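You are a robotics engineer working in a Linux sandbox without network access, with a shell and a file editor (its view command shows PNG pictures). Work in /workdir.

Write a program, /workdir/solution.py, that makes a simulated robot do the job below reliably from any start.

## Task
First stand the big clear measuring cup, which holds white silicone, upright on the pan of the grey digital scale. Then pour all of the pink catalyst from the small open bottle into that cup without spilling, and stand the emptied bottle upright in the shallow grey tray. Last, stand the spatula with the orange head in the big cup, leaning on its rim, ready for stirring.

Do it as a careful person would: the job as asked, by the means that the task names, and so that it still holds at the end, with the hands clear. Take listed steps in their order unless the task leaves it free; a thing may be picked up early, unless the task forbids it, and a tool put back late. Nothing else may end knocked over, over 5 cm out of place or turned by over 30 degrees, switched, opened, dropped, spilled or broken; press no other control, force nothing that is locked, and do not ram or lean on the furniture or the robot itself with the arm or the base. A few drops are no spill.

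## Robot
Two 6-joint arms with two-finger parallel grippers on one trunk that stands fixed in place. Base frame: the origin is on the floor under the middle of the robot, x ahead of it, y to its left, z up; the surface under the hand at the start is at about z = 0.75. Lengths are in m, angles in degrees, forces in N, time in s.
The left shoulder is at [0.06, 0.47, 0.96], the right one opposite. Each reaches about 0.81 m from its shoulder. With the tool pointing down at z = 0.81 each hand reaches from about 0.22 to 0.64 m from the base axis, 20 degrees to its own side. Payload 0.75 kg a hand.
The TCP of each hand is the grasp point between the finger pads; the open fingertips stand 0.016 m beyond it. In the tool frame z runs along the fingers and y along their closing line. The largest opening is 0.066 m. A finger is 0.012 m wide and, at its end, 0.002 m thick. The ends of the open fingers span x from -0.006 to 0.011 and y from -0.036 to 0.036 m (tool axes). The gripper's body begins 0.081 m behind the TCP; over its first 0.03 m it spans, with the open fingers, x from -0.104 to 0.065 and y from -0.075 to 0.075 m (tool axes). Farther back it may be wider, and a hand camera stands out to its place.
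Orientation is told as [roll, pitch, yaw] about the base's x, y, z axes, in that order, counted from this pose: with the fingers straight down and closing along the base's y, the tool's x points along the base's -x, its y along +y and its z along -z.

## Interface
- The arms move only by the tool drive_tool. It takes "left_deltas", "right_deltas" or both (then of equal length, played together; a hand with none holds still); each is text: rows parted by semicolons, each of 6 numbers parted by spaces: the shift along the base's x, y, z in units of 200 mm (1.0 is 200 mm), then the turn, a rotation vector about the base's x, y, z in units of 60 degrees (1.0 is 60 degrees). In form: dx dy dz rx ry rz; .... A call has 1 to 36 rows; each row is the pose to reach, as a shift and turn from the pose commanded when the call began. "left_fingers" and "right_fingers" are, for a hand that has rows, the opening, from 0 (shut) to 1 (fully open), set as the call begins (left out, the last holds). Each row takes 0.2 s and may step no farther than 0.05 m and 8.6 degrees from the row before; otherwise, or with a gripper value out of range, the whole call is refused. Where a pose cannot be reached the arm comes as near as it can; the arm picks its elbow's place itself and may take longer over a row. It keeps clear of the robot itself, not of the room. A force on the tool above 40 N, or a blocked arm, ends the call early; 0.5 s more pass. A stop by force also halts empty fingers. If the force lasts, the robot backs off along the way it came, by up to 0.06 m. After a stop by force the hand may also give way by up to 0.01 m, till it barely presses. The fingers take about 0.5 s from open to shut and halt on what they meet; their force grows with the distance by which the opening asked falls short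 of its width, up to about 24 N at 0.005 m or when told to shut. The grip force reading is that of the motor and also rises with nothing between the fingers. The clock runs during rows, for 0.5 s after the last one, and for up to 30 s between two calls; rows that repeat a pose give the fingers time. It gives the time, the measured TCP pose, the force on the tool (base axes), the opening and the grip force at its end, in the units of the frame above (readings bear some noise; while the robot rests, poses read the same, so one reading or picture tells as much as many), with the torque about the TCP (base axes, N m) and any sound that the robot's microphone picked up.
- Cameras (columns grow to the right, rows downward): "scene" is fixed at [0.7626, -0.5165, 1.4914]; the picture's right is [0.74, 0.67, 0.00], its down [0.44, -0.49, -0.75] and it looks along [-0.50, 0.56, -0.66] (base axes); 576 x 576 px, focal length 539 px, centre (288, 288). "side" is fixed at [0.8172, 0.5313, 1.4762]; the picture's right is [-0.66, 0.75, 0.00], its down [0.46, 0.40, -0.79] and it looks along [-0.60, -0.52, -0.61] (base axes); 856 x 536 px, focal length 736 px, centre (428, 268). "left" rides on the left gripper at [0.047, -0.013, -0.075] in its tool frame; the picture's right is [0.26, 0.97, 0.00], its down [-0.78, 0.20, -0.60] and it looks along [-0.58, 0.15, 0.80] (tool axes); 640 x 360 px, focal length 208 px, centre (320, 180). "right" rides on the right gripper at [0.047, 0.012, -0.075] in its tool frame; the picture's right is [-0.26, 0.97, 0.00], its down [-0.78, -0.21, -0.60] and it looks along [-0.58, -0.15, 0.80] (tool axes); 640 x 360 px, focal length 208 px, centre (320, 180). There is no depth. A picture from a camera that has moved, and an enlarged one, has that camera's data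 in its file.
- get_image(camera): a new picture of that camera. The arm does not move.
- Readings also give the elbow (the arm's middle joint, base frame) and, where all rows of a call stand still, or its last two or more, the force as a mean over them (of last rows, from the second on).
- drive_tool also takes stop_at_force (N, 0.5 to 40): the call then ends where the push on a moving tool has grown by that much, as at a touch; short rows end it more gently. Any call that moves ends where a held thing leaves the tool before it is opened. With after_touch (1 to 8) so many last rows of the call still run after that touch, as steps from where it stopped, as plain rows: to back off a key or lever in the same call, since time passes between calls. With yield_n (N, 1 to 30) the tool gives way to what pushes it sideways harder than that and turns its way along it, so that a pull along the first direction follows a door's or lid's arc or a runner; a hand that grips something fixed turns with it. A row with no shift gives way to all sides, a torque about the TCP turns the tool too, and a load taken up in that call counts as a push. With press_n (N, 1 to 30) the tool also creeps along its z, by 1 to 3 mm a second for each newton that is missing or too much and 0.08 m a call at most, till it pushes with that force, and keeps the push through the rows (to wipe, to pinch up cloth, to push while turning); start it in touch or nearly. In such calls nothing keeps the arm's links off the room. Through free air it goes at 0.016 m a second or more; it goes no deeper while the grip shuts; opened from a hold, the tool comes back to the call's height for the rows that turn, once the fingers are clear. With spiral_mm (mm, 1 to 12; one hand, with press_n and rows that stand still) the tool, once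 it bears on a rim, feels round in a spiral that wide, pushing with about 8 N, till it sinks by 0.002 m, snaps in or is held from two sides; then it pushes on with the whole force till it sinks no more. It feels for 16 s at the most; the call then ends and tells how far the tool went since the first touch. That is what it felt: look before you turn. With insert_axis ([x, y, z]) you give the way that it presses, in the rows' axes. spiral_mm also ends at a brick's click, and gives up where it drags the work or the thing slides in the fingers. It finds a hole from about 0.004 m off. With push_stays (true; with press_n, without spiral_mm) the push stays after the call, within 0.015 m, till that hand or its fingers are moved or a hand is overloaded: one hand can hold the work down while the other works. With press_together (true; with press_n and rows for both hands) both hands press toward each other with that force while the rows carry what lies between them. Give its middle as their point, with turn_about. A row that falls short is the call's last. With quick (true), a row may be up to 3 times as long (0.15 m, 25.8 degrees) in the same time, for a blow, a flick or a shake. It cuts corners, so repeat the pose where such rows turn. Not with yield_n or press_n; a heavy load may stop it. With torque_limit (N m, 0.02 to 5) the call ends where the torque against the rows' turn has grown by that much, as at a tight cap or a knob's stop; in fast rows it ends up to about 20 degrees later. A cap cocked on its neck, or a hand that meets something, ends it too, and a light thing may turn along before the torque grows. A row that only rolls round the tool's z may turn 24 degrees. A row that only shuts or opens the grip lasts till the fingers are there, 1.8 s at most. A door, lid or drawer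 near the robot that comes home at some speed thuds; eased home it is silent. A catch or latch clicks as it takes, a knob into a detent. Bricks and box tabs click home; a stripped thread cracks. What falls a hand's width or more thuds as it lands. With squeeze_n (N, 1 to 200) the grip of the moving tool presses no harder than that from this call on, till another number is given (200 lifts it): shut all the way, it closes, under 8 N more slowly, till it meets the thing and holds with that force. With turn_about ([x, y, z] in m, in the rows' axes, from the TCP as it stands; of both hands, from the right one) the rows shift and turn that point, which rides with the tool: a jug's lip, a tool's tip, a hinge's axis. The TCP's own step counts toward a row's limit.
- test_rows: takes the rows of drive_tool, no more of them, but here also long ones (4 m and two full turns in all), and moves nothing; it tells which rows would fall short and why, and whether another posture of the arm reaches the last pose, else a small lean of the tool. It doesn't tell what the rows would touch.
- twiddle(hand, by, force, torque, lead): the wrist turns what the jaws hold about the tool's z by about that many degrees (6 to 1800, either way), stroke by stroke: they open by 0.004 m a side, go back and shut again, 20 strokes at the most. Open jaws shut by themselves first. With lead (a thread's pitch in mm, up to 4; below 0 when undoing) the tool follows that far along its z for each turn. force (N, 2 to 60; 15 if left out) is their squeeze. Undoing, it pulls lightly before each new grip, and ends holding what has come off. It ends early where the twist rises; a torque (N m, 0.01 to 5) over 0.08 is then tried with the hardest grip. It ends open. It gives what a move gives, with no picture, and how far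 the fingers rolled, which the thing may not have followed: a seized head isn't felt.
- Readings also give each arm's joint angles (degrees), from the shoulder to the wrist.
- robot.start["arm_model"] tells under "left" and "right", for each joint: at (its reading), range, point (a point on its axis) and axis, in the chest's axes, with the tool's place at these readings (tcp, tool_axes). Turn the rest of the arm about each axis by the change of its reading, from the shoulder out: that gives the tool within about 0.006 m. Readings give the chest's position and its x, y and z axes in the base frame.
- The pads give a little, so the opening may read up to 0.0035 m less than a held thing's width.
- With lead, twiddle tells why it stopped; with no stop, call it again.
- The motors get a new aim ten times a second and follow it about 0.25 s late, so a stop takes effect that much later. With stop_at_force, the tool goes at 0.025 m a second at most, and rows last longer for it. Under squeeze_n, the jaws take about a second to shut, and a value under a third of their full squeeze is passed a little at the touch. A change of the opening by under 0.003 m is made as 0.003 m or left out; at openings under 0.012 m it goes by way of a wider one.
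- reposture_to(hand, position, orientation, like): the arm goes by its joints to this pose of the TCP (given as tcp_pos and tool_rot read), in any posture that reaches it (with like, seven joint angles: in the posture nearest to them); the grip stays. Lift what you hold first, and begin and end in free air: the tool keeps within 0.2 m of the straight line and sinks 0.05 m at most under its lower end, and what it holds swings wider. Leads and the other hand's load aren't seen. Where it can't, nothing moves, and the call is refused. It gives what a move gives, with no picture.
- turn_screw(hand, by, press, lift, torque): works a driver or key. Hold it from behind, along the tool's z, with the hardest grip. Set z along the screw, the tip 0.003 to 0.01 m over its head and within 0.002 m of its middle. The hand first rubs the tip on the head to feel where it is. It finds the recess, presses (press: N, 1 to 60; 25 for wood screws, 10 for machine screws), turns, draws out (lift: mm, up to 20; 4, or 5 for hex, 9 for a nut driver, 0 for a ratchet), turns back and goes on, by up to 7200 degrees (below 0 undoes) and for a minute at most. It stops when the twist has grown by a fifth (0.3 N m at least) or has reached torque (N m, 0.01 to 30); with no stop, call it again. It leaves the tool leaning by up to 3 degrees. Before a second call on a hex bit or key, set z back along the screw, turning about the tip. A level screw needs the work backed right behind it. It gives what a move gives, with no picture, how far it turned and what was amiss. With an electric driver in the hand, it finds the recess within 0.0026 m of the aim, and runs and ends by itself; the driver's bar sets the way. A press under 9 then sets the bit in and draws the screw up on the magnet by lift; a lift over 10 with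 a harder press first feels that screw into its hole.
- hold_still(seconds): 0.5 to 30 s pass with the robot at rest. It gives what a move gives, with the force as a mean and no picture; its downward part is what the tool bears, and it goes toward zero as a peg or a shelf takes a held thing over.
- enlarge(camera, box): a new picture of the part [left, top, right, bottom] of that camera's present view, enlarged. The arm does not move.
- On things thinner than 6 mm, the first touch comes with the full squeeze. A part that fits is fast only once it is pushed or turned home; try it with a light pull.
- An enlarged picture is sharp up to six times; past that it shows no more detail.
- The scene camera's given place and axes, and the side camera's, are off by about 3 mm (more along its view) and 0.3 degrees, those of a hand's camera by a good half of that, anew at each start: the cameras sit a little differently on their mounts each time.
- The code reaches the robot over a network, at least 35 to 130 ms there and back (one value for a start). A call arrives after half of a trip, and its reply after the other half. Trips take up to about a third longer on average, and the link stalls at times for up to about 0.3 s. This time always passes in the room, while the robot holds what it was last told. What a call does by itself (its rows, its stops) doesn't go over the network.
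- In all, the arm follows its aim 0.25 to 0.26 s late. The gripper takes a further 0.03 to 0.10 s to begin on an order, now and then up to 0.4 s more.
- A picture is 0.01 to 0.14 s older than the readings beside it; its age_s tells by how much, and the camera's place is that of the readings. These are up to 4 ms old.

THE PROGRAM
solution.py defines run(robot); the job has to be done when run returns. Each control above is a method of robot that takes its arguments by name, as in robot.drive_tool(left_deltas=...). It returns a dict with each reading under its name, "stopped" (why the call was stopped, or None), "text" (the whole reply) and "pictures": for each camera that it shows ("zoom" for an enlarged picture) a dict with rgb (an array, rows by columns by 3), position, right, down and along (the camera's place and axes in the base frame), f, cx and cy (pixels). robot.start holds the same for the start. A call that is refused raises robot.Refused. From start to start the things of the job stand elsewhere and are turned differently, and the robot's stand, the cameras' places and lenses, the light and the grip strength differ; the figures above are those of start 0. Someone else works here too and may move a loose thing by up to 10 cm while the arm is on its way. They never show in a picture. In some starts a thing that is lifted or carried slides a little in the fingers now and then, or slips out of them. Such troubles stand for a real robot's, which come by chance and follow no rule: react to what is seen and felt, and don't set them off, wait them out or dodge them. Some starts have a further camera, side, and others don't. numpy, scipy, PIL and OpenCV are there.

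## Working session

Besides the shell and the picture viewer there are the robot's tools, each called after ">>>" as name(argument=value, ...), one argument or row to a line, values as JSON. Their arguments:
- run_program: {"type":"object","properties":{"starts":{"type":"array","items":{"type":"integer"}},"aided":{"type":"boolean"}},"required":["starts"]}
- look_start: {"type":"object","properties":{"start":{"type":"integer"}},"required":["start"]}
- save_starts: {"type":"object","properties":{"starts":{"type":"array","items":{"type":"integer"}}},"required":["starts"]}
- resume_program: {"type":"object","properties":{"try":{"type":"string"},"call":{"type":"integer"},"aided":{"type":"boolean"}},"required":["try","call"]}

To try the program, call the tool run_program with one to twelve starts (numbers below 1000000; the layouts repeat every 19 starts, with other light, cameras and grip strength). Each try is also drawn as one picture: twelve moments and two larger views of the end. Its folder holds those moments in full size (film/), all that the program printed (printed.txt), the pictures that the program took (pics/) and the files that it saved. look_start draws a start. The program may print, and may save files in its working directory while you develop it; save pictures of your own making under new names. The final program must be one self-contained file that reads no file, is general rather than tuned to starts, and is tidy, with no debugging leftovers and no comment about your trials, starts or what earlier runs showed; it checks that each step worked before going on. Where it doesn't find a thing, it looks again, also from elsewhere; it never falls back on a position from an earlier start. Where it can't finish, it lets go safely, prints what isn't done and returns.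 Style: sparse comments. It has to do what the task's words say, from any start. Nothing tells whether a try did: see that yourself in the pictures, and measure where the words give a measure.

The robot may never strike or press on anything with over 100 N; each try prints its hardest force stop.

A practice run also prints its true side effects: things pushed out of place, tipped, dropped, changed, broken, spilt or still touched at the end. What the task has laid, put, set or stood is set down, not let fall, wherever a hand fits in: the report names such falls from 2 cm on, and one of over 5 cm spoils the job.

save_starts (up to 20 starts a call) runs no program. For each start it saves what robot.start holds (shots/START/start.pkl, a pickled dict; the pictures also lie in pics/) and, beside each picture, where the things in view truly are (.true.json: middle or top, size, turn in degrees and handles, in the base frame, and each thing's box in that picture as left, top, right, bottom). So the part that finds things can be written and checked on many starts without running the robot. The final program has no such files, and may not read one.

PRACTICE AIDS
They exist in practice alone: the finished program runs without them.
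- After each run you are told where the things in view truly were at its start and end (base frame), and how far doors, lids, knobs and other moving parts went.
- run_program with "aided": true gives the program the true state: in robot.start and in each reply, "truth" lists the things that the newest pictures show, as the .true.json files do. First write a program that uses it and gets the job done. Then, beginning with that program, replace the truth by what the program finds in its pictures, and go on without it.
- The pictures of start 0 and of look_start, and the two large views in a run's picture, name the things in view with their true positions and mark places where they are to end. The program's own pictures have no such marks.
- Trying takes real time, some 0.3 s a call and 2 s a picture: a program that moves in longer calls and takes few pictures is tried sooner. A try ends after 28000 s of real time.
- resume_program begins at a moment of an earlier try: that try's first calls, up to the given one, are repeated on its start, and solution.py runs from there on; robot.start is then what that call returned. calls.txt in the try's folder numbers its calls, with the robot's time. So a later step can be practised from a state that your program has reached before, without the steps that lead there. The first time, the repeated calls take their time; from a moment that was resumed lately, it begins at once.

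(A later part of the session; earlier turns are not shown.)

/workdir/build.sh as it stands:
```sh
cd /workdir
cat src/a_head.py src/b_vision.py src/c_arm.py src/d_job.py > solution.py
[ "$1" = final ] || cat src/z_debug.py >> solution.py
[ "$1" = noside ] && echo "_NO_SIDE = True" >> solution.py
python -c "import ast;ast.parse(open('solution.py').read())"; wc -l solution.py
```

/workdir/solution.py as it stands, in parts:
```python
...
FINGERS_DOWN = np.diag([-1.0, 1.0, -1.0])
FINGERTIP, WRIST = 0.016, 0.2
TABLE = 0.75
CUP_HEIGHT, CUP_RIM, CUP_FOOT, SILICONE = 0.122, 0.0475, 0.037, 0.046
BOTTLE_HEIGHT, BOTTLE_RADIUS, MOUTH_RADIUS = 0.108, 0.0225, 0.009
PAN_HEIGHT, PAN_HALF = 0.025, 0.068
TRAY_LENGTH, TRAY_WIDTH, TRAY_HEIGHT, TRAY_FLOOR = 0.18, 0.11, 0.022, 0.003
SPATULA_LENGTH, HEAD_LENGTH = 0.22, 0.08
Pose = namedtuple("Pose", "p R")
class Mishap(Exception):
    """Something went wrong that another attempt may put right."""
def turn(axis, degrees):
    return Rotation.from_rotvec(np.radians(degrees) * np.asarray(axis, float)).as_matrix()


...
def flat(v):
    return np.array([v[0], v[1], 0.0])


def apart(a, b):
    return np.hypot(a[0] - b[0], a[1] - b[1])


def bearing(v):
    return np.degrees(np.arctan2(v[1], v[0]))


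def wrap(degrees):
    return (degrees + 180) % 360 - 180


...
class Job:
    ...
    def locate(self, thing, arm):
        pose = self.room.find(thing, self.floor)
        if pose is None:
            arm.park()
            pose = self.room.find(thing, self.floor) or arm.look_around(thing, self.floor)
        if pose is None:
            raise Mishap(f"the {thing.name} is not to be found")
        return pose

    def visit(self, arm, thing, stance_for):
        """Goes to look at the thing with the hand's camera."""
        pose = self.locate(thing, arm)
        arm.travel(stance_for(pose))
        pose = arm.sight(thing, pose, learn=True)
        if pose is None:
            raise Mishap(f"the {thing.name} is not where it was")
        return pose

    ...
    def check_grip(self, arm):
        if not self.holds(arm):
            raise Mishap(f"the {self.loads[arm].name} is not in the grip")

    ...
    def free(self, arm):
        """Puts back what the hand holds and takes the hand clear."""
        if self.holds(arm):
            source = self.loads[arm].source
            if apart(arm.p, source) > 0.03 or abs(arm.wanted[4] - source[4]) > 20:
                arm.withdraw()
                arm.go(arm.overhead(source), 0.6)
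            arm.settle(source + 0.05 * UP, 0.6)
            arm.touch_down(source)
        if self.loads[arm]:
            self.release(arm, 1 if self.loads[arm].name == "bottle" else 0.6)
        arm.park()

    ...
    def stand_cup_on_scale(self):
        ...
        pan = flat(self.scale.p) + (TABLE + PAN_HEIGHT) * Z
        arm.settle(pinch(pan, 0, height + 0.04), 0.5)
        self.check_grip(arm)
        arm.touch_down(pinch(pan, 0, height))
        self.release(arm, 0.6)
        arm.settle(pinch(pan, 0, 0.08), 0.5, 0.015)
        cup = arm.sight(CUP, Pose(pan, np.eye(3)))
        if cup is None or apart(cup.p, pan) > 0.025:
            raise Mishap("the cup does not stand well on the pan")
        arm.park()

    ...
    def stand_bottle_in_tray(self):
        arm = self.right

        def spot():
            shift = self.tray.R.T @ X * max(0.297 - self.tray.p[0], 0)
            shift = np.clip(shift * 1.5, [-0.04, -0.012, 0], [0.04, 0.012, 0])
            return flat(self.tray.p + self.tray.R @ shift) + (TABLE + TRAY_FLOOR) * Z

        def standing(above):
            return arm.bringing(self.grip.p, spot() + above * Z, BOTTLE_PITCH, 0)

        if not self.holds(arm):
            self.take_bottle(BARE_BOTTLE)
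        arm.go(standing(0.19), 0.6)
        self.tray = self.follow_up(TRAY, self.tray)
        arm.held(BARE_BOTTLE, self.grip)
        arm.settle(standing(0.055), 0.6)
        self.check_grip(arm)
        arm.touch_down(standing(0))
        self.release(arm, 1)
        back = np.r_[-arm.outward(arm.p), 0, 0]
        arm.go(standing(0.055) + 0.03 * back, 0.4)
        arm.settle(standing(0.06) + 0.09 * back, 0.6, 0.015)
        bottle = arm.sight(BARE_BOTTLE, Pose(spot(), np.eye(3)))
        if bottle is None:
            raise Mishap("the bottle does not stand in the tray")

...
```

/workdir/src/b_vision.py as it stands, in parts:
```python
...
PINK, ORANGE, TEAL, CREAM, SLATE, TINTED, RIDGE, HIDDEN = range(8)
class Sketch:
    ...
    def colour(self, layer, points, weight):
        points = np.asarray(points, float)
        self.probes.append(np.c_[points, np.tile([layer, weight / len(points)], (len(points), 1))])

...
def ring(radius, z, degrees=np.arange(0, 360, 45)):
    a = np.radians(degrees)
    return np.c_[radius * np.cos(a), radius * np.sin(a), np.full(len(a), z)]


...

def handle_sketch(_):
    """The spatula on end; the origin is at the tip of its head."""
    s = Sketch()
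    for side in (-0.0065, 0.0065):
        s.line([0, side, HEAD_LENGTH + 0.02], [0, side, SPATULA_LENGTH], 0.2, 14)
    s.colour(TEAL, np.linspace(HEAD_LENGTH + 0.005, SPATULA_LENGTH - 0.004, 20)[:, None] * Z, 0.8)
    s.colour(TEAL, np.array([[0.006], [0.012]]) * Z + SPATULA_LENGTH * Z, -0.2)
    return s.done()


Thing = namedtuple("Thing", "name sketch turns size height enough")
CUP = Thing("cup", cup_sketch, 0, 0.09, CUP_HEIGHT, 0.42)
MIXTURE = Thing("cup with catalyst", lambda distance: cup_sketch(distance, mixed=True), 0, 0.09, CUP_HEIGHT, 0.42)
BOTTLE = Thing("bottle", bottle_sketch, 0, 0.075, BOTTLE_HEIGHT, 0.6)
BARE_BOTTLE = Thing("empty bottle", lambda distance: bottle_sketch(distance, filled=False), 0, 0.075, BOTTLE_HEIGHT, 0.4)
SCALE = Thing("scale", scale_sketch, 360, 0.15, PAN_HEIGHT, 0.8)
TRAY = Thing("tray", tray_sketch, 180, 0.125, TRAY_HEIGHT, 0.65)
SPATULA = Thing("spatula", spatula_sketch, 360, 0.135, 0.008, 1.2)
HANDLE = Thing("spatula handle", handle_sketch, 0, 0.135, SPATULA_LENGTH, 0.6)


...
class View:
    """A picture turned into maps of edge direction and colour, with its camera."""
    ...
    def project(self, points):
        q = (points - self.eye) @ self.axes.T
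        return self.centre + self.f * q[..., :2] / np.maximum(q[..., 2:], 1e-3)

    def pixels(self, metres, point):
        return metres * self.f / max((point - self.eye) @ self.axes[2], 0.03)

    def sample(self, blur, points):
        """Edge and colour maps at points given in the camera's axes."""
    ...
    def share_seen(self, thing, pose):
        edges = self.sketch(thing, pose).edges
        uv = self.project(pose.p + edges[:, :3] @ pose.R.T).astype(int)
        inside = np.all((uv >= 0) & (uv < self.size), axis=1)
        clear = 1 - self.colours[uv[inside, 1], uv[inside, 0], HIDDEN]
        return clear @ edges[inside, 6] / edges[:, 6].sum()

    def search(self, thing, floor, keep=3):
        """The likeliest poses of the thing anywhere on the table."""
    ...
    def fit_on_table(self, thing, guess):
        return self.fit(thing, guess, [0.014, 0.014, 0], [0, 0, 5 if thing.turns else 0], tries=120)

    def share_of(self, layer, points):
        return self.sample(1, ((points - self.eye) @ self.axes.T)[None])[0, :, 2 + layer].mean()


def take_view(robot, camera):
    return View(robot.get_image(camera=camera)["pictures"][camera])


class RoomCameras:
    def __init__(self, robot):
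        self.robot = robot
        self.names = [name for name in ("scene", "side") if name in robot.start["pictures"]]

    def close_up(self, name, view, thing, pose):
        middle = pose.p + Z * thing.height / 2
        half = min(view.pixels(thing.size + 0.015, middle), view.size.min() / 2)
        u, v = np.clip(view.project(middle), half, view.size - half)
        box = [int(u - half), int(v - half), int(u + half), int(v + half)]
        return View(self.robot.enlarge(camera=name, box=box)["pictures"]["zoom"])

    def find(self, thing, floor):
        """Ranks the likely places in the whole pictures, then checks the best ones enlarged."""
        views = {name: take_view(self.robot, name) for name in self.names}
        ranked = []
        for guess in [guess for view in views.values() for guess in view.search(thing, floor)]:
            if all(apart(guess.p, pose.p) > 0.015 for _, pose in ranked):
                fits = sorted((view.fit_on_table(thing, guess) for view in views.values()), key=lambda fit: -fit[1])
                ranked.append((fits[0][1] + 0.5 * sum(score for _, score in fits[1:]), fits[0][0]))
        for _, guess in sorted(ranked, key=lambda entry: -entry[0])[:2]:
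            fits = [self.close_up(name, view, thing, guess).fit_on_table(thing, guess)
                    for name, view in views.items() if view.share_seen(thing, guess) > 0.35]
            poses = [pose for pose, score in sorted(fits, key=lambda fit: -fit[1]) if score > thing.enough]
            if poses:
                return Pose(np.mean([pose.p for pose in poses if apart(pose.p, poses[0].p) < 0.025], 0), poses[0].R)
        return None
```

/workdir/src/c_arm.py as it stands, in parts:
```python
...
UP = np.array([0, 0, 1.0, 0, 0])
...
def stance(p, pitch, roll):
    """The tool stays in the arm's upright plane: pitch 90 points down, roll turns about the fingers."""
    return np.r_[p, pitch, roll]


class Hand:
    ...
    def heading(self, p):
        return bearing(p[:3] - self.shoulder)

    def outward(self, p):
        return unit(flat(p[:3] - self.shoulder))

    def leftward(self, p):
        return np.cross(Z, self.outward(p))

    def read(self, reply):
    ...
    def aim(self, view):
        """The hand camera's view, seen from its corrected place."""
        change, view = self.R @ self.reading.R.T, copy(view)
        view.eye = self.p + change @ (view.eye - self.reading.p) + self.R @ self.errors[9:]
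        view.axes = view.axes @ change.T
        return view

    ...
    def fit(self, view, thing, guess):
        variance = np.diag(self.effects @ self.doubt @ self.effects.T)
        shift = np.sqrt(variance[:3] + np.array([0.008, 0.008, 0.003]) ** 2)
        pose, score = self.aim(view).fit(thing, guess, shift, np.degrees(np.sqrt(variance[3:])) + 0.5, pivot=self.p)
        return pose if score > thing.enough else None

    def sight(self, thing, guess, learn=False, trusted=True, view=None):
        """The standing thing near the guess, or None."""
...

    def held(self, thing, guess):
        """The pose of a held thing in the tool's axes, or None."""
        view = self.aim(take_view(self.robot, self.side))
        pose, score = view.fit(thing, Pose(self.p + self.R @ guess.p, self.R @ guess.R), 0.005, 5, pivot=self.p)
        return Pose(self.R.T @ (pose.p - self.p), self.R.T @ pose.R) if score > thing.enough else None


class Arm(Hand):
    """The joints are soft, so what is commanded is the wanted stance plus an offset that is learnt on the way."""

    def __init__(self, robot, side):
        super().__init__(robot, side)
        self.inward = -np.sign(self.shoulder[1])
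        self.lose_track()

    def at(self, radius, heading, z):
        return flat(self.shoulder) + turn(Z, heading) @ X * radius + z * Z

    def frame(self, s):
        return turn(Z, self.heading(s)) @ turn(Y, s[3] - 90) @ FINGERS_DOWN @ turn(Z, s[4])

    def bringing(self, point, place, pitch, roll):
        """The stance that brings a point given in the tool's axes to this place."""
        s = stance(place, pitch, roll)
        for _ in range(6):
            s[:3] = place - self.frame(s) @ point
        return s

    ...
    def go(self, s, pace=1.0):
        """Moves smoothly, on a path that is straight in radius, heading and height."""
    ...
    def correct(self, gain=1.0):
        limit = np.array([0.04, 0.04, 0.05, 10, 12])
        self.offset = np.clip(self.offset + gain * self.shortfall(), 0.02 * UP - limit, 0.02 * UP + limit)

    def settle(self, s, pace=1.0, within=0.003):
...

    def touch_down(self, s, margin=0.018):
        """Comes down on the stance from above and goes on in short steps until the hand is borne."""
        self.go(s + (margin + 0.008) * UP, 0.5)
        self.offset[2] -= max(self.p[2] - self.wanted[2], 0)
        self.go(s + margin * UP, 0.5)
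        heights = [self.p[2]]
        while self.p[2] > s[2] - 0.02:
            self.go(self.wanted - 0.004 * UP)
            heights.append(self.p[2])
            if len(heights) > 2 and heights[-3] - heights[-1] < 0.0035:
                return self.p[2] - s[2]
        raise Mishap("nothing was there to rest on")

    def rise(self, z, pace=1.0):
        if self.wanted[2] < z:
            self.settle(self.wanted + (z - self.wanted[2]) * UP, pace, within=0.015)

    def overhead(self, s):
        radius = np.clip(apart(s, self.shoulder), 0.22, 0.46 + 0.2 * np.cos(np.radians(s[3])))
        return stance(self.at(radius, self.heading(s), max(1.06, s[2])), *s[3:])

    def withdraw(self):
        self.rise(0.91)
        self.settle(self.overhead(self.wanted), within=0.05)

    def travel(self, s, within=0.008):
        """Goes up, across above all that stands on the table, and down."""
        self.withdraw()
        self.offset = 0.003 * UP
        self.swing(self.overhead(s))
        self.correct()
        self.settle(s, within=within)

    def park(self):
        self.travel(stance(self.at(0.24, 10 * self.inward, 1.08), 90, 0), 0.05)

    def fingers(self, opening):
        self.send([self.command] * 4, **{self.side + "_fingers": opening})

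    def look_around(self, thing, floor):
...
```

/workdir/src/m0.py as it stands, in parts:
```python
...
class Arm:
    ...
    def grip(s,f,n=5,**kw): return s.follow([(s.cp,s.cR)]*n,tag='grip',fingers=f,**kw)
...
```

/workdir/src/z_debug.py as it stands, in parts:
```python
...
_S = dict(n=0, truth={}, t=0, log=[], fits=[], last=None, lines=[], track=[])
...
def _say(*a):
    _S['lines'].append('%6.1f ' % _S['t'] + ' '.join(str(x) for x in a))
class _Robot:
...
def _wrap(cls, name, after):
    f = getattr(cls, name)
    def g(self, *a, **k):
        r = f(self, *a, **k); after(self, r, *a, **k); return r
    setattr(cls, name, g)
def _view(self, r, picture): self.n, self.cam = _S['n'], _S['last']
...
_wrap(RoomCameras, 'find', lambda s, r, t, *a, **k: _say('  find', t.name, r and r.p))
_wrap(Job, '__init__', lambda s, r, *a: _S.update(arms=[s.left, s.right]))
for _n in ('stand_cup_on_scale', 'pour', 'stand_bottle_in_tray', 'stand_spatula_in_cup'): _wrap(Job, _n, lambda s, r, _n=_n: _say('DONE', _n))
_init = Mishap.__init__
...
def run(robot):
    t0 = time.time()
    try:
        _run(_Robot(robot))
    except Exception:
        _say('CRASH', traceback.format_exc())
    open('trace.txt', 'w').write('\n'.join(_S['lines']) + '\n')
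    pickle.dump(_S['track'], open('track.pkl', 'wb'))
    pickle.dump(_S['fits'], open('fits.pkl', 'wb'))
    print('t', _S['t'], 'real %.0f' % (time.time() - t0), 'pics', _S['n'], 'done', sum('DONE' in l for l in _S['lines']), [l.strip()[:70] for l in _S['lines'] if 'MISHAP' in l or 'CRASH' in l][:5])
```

View /workdir/my/z.png

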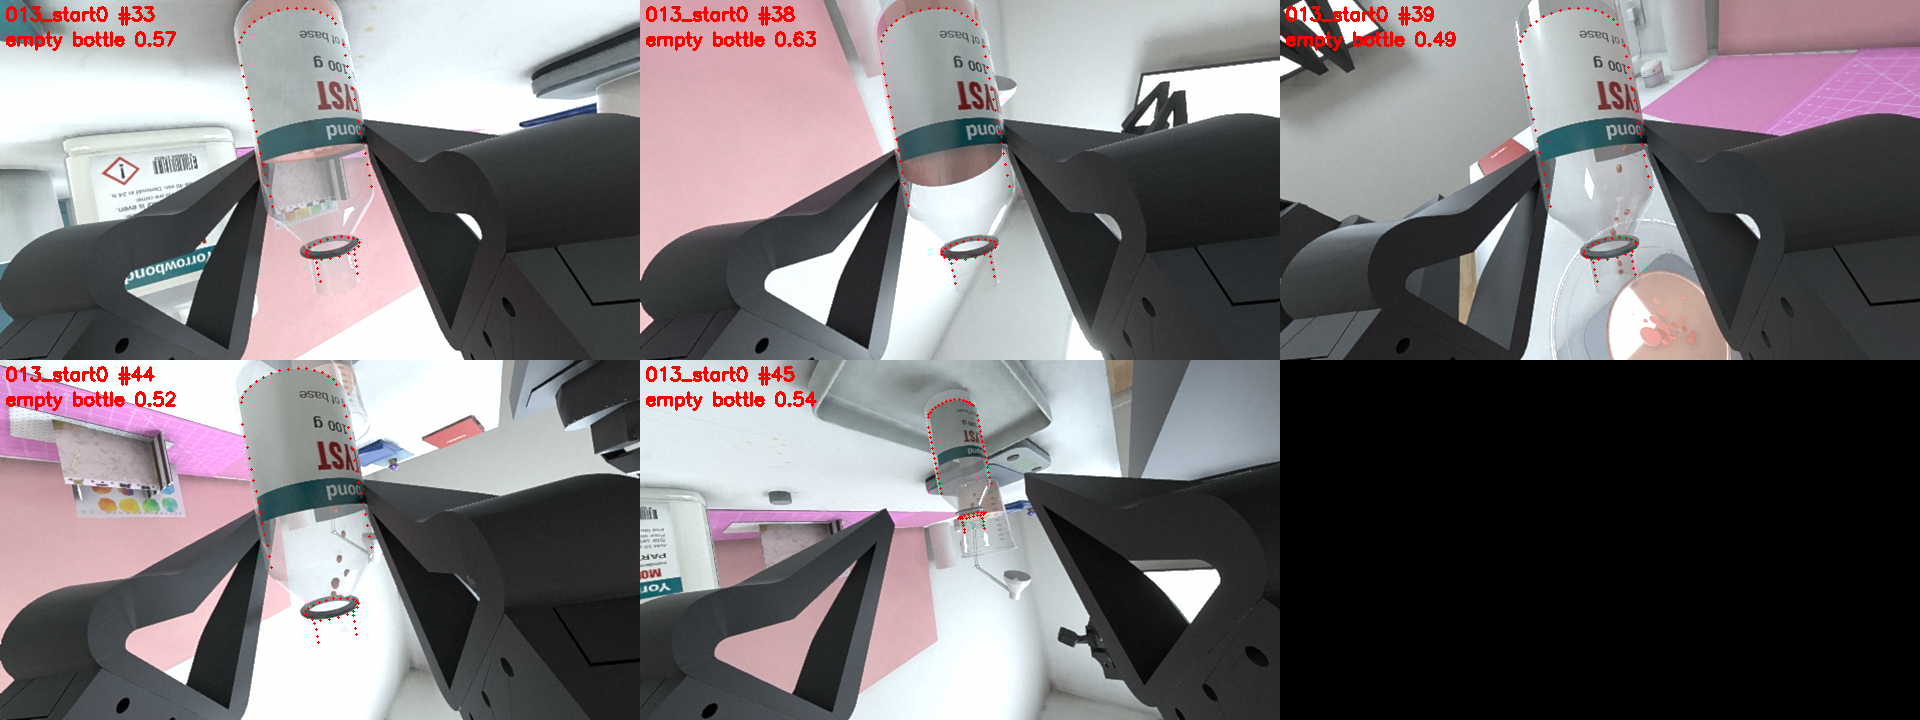

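```bash
cd /workdir; cp -r src src_013; python - <<'E'
import re
p='src/b_vision.py'; s=open(p).read()
a=s.index('def handle_sketch'); b=s.index('Thing = namedtuple')
s=s[:a]+s[b:]
s=s.replace('HANDLE = Thing("spatula handle", handle_sketch, 0, 0.135, SPATULA_LENGTH, 0.6)\n','')
a=s.index('    def share_of(')
s=s[:a]+'''    def share_of(self, layer, points):
        """The share of each row of points that has this colour."""
        return self.sample(1, (points - self.eye) @ self.axes.T)[..., 2 + layer].mean(1)


def take_view(robot, camera):
    return View(robot.get_image(camera=camera)["pictures"][camera])


class RoomCameras:
    def __init__(self, robot):
        self.robot = robot
        self.views = {name: View(picture) for name, picture in robot.start["pictures"].items()
                      if name in ("scene", "side")}

    def close_up(self, name, middle, size):
        view = self.views[name]
        half = min(view.pixels(size + 0.015, middle), view.size.min() / 2)
        u, v = np.clip(view.project(middle), half, view.size - half)
        box = [int(u - half), int(v - half), int(u + half), int(v + half)]
        return View(self.robot.enlarge(camera=name, box=box)["pictures"]["zoom"])

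    def close_fit(self, name, thing, guess):
        return self.close_up(name, guess.p + Z * thing.height / 2, thing.size).fit_on_table(thing, guess)

    def still_see(self, thing, pose):
        fits = (self.close_fit(name, thing, pose) for name in self.views)
        return any(score > 1.2 * thing.enough and apart(now.p, pose.p) < 0.015 for now, score in fits)

    def find(self, thing, floor):
        """Ranks the likely places in the whole pictures, then checks the best ones enlarged."""
        self.views = {name: take_view(self.robot, name) for name in self.views}
        views, ranked = self.views.values(), []
        for guess in [guess for view in views for guess in view.search(thing, floor)]:
            if all(apart(guess.p, pose.p) > 0.015 for _, pose in ranked):
                fits = sorted((view.fit_on_table(thing, guess) for view in views), key=lambda fit: -fit[1])
                ranked.append((fits[0][1] + 0.5 * sum(score for _, score in fits[1:]), fits[0][0]))
        for _, guess in sorted(ranked, key=lambda entry: -entry[0])[:2]:
            fits = [self.close_fit(name, thing, guess)
                    for name, view in self.views.items() if view.share_seen(thing, guess) > 0.35]
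            poses = [pose for pose, score in sorted(fits, key=lambda fit: -fit[1]) if score > thing.enough]
            if poses:
                return Pose(np.mean([pose.p for pose in poses if apart(pose.p, poses[0].p) < 0.025], 0), poses[0].R)
        return None

'''
open(p,'w').write(s)

p='src/c_arm.py'; s=open(p).read()
a=s.index('    def held('); b=s.index('class Arm')
s=s[:a]+'''    def own_view(self):
        """The hand camera's view in the tool's axes."""
        view = self.aim(take_view(self.robot, self.side))
        view.eye, view.axes = self.R.T @ (view.eye - self.p), view.axes @ self.R
        return view

    def held(self, thing, grip):
        """The pose in the tool's axes of a held thing, which may have slid or turned between the pads."""
        pose, score = self.own_view().fit(thing, grip, [0.01, 0.002, 0.005], [2, 7, 2], pivot=np.zeros(3))
        return pose if score > thing.enough else grip


'''+s[b:]
a=s.index('    def touch_down('); b=s.index('    def rise')
s=s[:a]+'''    def touch_down(self, s, margin=0.018):
        """Comes down in short steps until the hand is borne, eases off, and tells how far above the stance that is."""
        self.go(s + (margin + 0.008) * UP, 0.5)
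        self.offset[2] -= max(self.p[2] - self.wanted[2], 0)
        self.go(s + margin * UP, 0.5)
        heights = [self.p[2]]
        while self.p[2] > s[2] - 0.02:
            self.go(self.wanted - 0.004 * UP)
            heights.append(self.p[2])
            if len(heights) > 2 and heights[-3] - heights[-1] < 0.0035:
                self.go(self.wanted + (0.008 - heights[-3] + heights[-1]) * UP)
                return heights[-1] - s[2]
        raise Mishap("nothing was there to rest on")

'''+s[b:]
open(p,'w').write(s)
E
cat > src/d_job.py <<'E'
# ---------------------------------------------------------------- the job

CUP_GRIP, CUP_WALL = 0.092, 0.0445
BOTTLE_GRIP, BOTTLE_PITCH, POUR_PITCH = 0.06, 36, 5
SPATULA_GRIP = 0.16
MISHAPS_BORNE = 8

Load = namedtuple("Load", "name widths opening source", defaults=[None])
HELD_CUP = Load("cup", (0.001, 0.012), 0.6)
HELD_BOTTLE = Load("bottle", (0.036, 0.05), 1)
HELD_SPATULA = Load("spatula", (0.009, 0.019), 0.6)


class Job:
    def __init__(self, robot):
        self.robot = robot
        self.left, self.right = Arm(robot, "left"), Arm(robot, "right")
        self.room = RoomCameras(robot)
        self.scale = self.cup = self.tray = self.grip = None
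        self.cup_look = CUP
        self.loads = {self.left: None, self.right: None}
        self.to_do = [self.stand_cup_on_scale, self.pour_catalyst_into_cup,
                      self.stand_bottle_in_tray, self.stand_spatula_in_cup]

    # ------------------------------------------------------------ finding

    def floor(self, thing, x, y):
        if self.scale is None or thing is SCALE:
            return TABLE + 0 * x
        return TABLE + PAN_HEIGHT * (np.maximum(abs(x - self.scale.p[0]), abs(y - self.scale.p[1])) < PAN_HALF)

    def locate(self, thing, arm):
        pose = self.room.find(thing, self.floor)
        if pose is None:
            arm.park()
            pose = self.room.find(thing, self.floor) or arm.look_around(thing, self.floor)
        if pose is None:
            raise Mishap(f"the {thing.name} is not to be found")
        return pose

    def visit(self, arm, thing, stance_for):
        """Goes to look at the thing with the hand's camera."""
        pose = self.locate(thing, arm)
        arm.travel(stance_for(pose))
        pose = arm.sight(thing, pose, learn=True)
        if pose is None:
            raise Mishap(f"the {thing.name} is not where it was")
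        return pose

    @staticmethod
    def home_in(arm, thing, pose, stance_for):
        for _ in range(3):
            arm.settle(stance_for(pose), within=0.005)
            guess, pose = pose, arm.sight(thing, pose)
            if pose is None:
                raise Mishap(f"the {thing.name} is not where it was")
            if apart(pose.p, guess.p) < 0.008:
                break
        return pose

    def follow_up(self, thing, pose):
        """The same pose, or the thing's new one if it has been moved."""
        now = None if self.room.still_see(thing, pose) else self.room.find(thing, self.floor)
        return now if now and apart(now.p, pose.p) > 0.015 else pose

    def cup_has_moved(self):
        before, self.cup = self.cup, self.follow_up(self.cup_look, self.cup)
        if apart(self.cup.p, self.scale.p) > 0.035:
            self.to_do.insert(0, self.stand_cup_on_scale)
            raise Mishap("the cup is off the pan")
        return self.cup is not before

    # ------------------------------------------------------------ holding

    def grasp(self, arm, load, thing, pose):
        """Shuts the fingers if the thing is still between them."""
        now = arm.sight(thing, pose)
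        if now is None or apart(now.p, pose.p) > 0.012:
            raise Mishap(f"the {thing.name} is not between the fingers")
        arm.fingers(0)
        self.loads[arm] = load._replace(source=stance(arm.p, *arm.wanted[3:]))
        self.check_grip(arm)

    def holds(self, arm):
        load = self.loads[arm]
        return load is not None and load.widths[0] < arm.width < load.widths[1]

    def check_grip(self, arm):
        if not self.holds(arm):
            raise Mishap(f"the {self.loads[arm].name} is not in the grip")

    def release(self, arm, *first_openings):
        load, self.loads[arm] = self.loads[arm], None
        for opening in (*first_openings, load.opening):
            arm.fingers(opening)

    def free(self, arm):
        """Puts back what the hand holds and takes the hand clear."""
        if self.holds(arm):
            source = self.loads[arm].source
            if apart(arm.p, source) > 0.03 or abs(arm.wanted[4] - source[4]) > 20:
                arm.withdraw()
                arm.go(arm.overhead(source), 0.6)
            arm.settle(source + 0.05 * UP, 0.6)
            arm.touch_down(source)
        if self.loads[arm]:
            self.release(arm)
        arm.park()

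    def clear_hands(self):
        for arm in (self.left, self.right) * 2:
            try:
                self.free(arm)
            except Mishap:
                continue

    # ------------------------------------------------------------ the cup

    def stand_cup_on_scale(self):
        arm, thing = self.left, self.cup_look

        def pinch(foot, side, above):
            """One finger inside the cup and one outside; side 0 is the near wall."""
            place = foot - turn(Z, side) @ arm.outward(foot) * CUP_WALL + (CUP_GRIP + above) * Z
            roll = wrap(90 - side + arm.heading(place) - arm.heading(foot))
            return stance(place, 90 - 4 * np.cos(np.radians(side)), roll)

        def side_for(cup):
            return 0 if apart(cup.p, arm.shoulder) > 0.25 and cup.p[0] > 0.27 else 180

        def pan():
            return flat(self.scale.p) + (TABLE + PAN_HEIGHT) * Z

        arm.fingers(HELD_CUP.opening)
        self.cup = None
        self.scale = self.scale or self.visit(arm, SCALE, lambda scale: pinch(scale.p, 30, 0.12))
        cup = self.visit(arm, thing, lambda cup: pinch(cup.p, side_for(cup), 0.085))
        side = 0 if arm.wanted[4] > 0 else 180
        cup = self.home_in(arm, thing, cup, lambda cup: pinch(cup.p, side, 0.065))
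        arm.settle(pinch(cup.p, side, 0), 0.5)
        height = arm.p[2] - cup.p[2] - CUP_GRIP
        self.grasp(arm, HELD_CUP, thing, cup)
        arm.rise(pan()[2] + CUP_GRIP + 0.035, 0.4)
        self.check_grip(arm)
        self.scale = self.follow_up(SCALE, self.scale)
        arm.settle(pinch(pan(), 0, height + 0.04), 0.5)
        self.check_grip(arm)
        arm.touch_down(pinch(pan(), 0, height))
        self.release(arm)
        arm.settle(pinch(pan(), 0, 0.08), 0.5, 0.015)
        cup = arm.sight(thing, Pose(pan(), np.eye(3)))
        arm.park()
        self.scale = self.follow_up(SCALE, self.scale)
        if cup is None or apart(cup.p, pan()) > 0.025:
            raise Mishap("the cup does not stand well on the pan")

    # ------------------------------------------------------------ the bottle

    def take_bottle(self, thing):
        arm = self.right

        def behind(bottle, distance):
            radius = max(apart(bottle.p, arm.shoulder) - distance, 0.29)
            place = arm.at(radius, arm.heading(bottle.p), bottle.p[2] + BOTTLE_GRIP + 0.25 * distance)
            return stance(place, BOTTLE_PITCH, 0)

        arm.fingers(HELD_BOTTLE.opening)
        bottle = self.visit(arm, thing, lambda bottle: behind(bottle, 0.1))
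        bottle = self.home_in(arm, thing, bottle, lambda bottle: behind(bottle, 0.05))
        arm.settle(behind(bottle, 0), 0.4)
        self.grip = Pose(-arm.R.T @ Z * (arm.p[2] - bottle.p[2]), arm.frame(arm.wanted).T)
        self.grasp(arm, HELD_BOTTLE, thing, bottle)
        arm.rise(arm.p[2] + 0.03, 0.4)
        self.check_grip(arm)
        clear = arm.wanted[:3] - 0.02 * arm.outward(arm.p) - 0.015 * arm.leftward(arm.p)
        arm.settle(stance(flat(clear) + 1.0 * Z, BOTTLE_PITCH, 0), 0.5, 0.015)
        self.check_grip(arm)

    def check_bottle(self):
        self.check_grip(self.right)
        self.grip = self.right.held(BARE_BOTTLE, self.grip)

    def face_cup(self):
        """Looks at the cup from where the right hand will work over it."""
        arm = self.right
        self.cup = self.cup or self.visit(
            arm, self.cup_look, lambda cup: stance(cup.p - 0.05 * arm.outward(cup.p) + 0.22 * Z, POUR_PITCH, -160))

    def face_tray(self):
        arm = self.right
        self.tray = self.tray or self.visit(
            arm, TRAY, lambda tray: stance(tray.p - 0.04 * arm.outward(tray.p) + 0.2 * Z, 25, -160))

    def pour_catalyst_into_cup(self):
        arm = self.right

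        def tipped(roll, above):
            spout = self.grip.p + self.grip.R[:, 2] * (BOTTLE_HEIGHT + 0.012)
            s = arm.bringing(spout, self.cup.p - 0.008 * arm.outward(self.cup.p), POUR_PITCH, roll)
            s[2] = self.cup.p[2] + CUP_HEIGHT + above
            return s

        arm.fingers(HELD_BOTTLE.opening)
        self.face_tray()
        self.face_cup()
        self.take_bottle(BOTTLE)
        self.cup_has_moved()
        for _ in range(3):
            arm.settle(tipped(0, 0.11), 0.5, 0.01)
            self.check_bottle()
            arm.go(tipped(-25, 0.095), 0.5)
            arm.settle(tipped(-50, 0.06), 0.5)
            if not self.cup_has_moved():
                break
            arm.rise(arm.wanted[2] + 0.05, 0.5)
        self.check_bottle()
        for roll in range(-65, -171, -15):
            arm.correct(0.7)
            arm.go(tipped(roll, 0.06), 0.35)
        self.let_drain()
        self.cup_look = MIXTURE
        arm.settle(tipped(-170, 0.11), 0.5, 0.015)
        for roll in (-130, -90, -50, 0):
            arm.correct(0.7)
            arm.go(tipped(roll, 0.11))

    def let_drain(self):
        """Waits until no catalyst shows in the shoulder of the upturned bottle."""
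        shoulder = self.grip.p + np.r_[ring(0.004, 0.084), ring(0.008, 0.078)] @ self.grip.R.T
        for _ in range(4):
            self.robot.hold_still(seconds=5)
            if self.right.own_view().share_of(PINK, shoulder[None])[0] < 0.4:
                break

    def stand_bottle_in_tray(self):
        arm = self.right

        def spot():
            shift = self.tray.R.T @ X * max(0.297 - self.tray.p[0], 0)
            shift = np.clip(shift * 1.5, [-0.04, -0.012, 0], [0.04, 0.012, 0])
            return flat(self.tray.p + self.tray.R @ shift) + (TABLE + TRAY_FLOOR) * Z

        def standing(above):
            axis = self.grip.R[:, 2]
            pitch = np.clip(np.degrees(np.arctan2(-axis[2], -axis[0])), 28, 55)
            return arm.bringing(self.grip.p, spot() + above * Z, pitch, 0)

        if not self.holds(arm):
            self.take_bottle(BARE_BOTTLE)
        arm.go(standing(0.19), 0.6)
        for above in (0.19, 0.055, 0.055):
            before, self.tray = self.tray, self.follow_up(TRAY, self.tray)
            self.check_bottle()
            if above < 0.1 and self.tray is before:
                break
            arm.settle(standing(above), 0.6, 0.02)
            arm.settle(standing(0.055), 0.6)
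        arm.touch_down(standing(0))
        self.release(arm)
        back = np.r_[-arm.outward(arm.p), 0, 0]
        arm.go(standing(0.055) + 0.03 * back, 0.4)
        arm.settle(standing(0.06) + 0.09 * back, 0.6, 0.015)
        bottle = arm.sight(BARE_BOTTLE, Pose(spot(), np.eye(3)))
        arm.park()
        self.tray = self.follow_up(TRAY, self.tray)
        room = np.array([TRAY_LENGTH, TRAY_WIDTH]) / 2 - BOTTLE_RADIUS
        if bottle is None or np.any(abs((bottle.p - self.tray.p) @ self.tray.R)[:2] > room):
            raise Mishap("the bottle does not stand in the tray")

    # ------------------------------------------------------------ the spatula

    def take_spatula(self):
        arm = self.right

        def over(spatula, above):
            place = flat(spatula.p + spatula.R[:, 0] * (SPATULA_LENGTH / 2 - SPATULA_GRIP))
            roll = wrap(arm.heading(place) - bearing(spatula.R[:, 0]))
            return stance(place + (spatula.p[2] + FINGERTIP + above) * Z, 90, roll)

        arm.fingers(HELD_SPATULA.opening)
        spatula = self.visit(arm, SPATULA, lambda spatula: over(spatula, 0.13))
        spatula = self.home_in(arm, SPATULA, spatula, lambda spatula: over(spatula, 0.055))
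        arm.settle(over(spatula, 0.04))
        arm.touch_down(over(spatula, 0), 0.01)
        self.grasp(arm, HELD_SPATULA, SPATULA, spatula)
        self.grip = Pose(np.array([SPATULA_LENGTH / 2 - SPATULA_GRIP, 0, FINGERTIP]), FINGERS_DOWN)
        arm.rise(0.81, 0.4)
        self.check_grip(arm)

    def stand_spatula_in_cup(self):
        arm = self.right

        def tip_at(height, lean, aside=0.0):
            """The head hangs down; the handle leans sideways, toward one finger."""
            tip = self.grip.p + self.grip.R @ [SPATULA_LENGTH / 2, 0, 0.004]
            place = self.cup.p + height * Z + side * aside * arm.leftward(self.cup.p)
            return arm.bringing(tip, place, 3, side * (180 - lean))

        self.face_cup()
        self.take_spatula()
        side = 1 if arm.wanted[4] > 0 else -1
        arm.withdraw()
        arm.go(stance(arm.at(0.42, arm.heading(arm.p), 1.06), 90, side * 165))
        self.cup_has_moved()
        arm.go(stance(arm.at(0.45, arm.heading(self.cup.p), 1.13), 15, side * 165), 0.7)
        for _ in range(3):
            self.check_grip(arm)
            self.grip = arm.held(SPATULA, self.grip)
            arm.settle(tip_at(CUP_HEIGHT + 0.035, 15), 0.5)
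            if not self.cup_has_moved():
                break
        self.check_grip(arm)
        self.grip = arm.held(SPATULA, self.grip)
        arm.settle(tip_at(CUP_HEIGHT + 0.025, 15), 0.5)
        arm.settle(tip_at(0.07, 15, 0.005), 0.4)
        if arm.touch_down(tip_at(0.009, 19, 0.012)) > 0.04:
            raise Mishap("the spatula has not reached the bottom of the cup")
        self.release(arm, 0.3, 0.4, 0.5)
        back = np.r_[-arm.outward(self.cup.p), 0, 0]
        arm.go(arm.wanted + 0.05 * back + 0.015 * UP, 0.3)
        arm.settle(arm.wanted + 0.07 * back + 0.05 * UP + [0, 0, 0, 10, 0], within=0.02)
        arm.park()
        if not self.spatula_leans_in_cup():
            raise Mishap("the spatula does not stand in the cup")

    def spatula_leans_in_cup(self):
        """Looks for the handle along every line that rises from the cup's bottom over its rim."""
        rims = self.cup.p + ring(CUP_RIM - 0.005, CUP_HEIGHT, np.arange(0, 360, 4))
        tips = self.cup.p + np.vstack([ring(radius, 0.003, np.arange(0, 360, 20)) for radius in (0.015, 0.03)])
        ways = rims[:, None] - tips
        ways /= np.linalg.norm(ways, axis=2, keepdims=True)
        lines = (tips[:, None] + ways[:, :, None] * np.linspace(0.13, 0.21, 12)[:, None]).reshape(-1, 12, 3)
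        views = (self.room.close_up(name, self.cup.p + 0.12 * Z, 0.14) for name in self.room.views)
        return any(view.share_of(TEAL, lines).max() > 0.6 for view in views)


def run(robot):
    job, mishaps = Job(robot), []
    job.clear_hands()
    while job.to_do and len(mishaps) < MISHAPS_BORNE:
        step = job.to_do[0]
        try:
            step()
            job.to_do.remove(step)
        except Mishap as mishap:
            mishaps.append(mishap)
            job.clear_hands()
    if job.to_do:
        print("Not done:", ", ".join(step.__name__.replace("_", " ") for step in job.to_do), f"({mishaps[-1]})")
E
python - <<'E'
p='/workdir/src/c_arm.py'; s=open(p).read()
s=s.replace('''        self.travel(stance(self.at(0.24, 10 * self.inward, 1.08), 90, 0), 0.05)
''','''        home = stance(self.at(0.24, 10 * self.inward, 1.08), 90, 0)
        if not np.allclose(home, self.wanted):
            self.travel(home, 0.05)
''')
open(p,'w').write(s)
p='/workdir/src/z_debug.py'; s=open(p).read()
s=s.replace("'stand_cup_on_scale', 'pour', 'stand_bottle_in_tray', 'stand_spatula_in_cup'","'stand_cup_on_scale', 'pour_catalyst_into_cup', 'stand_bottle_in_tray', 'stand_spatula_in_cup'")
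s=s.replace("_wrap(Job, '__init__'","""_wrap(RoomCameras, 'still_see', lambda s, r, t, *a, **k: _say('  still', t.name, r))
_wrap(View, 'share_of', lambda s, r, *a: _say('  share', s.n, s.cam, r.max().round(2)))
_wrap(Job, '__init__'""")
s=s.replace("    setattr(cls, name, g)","    g.__name__ = name; setattr(cls, name, g)")
s=s.replace("""    print('t', _S['t'], 'real %.0f' % (time.time() - t0), 'pics', _S['n'], 'done', sum('DONE' in l for l in _S['lines']), [l.strip()[:70] for l in _S['lines'] if 'MISHAP' in l or 'CRASH' in l][:5])""","""    print('t', _S['t'], 'real %.0f' % (time.time() - t0), 'pics', _S['n'], 'done', sum('DONE' in l for l in _S['lines']), [l.strip()[:60].replace('MISHAP the ', '') for l in _S['lines'] if 'MISHAP' in l or 'CRASH' in l][:5])""")
open(p,'w').write(s)
E
sh build.sh; python -m pyflakes solution.py 2>/dev/null | head
```

```text
1065 solution.py
```

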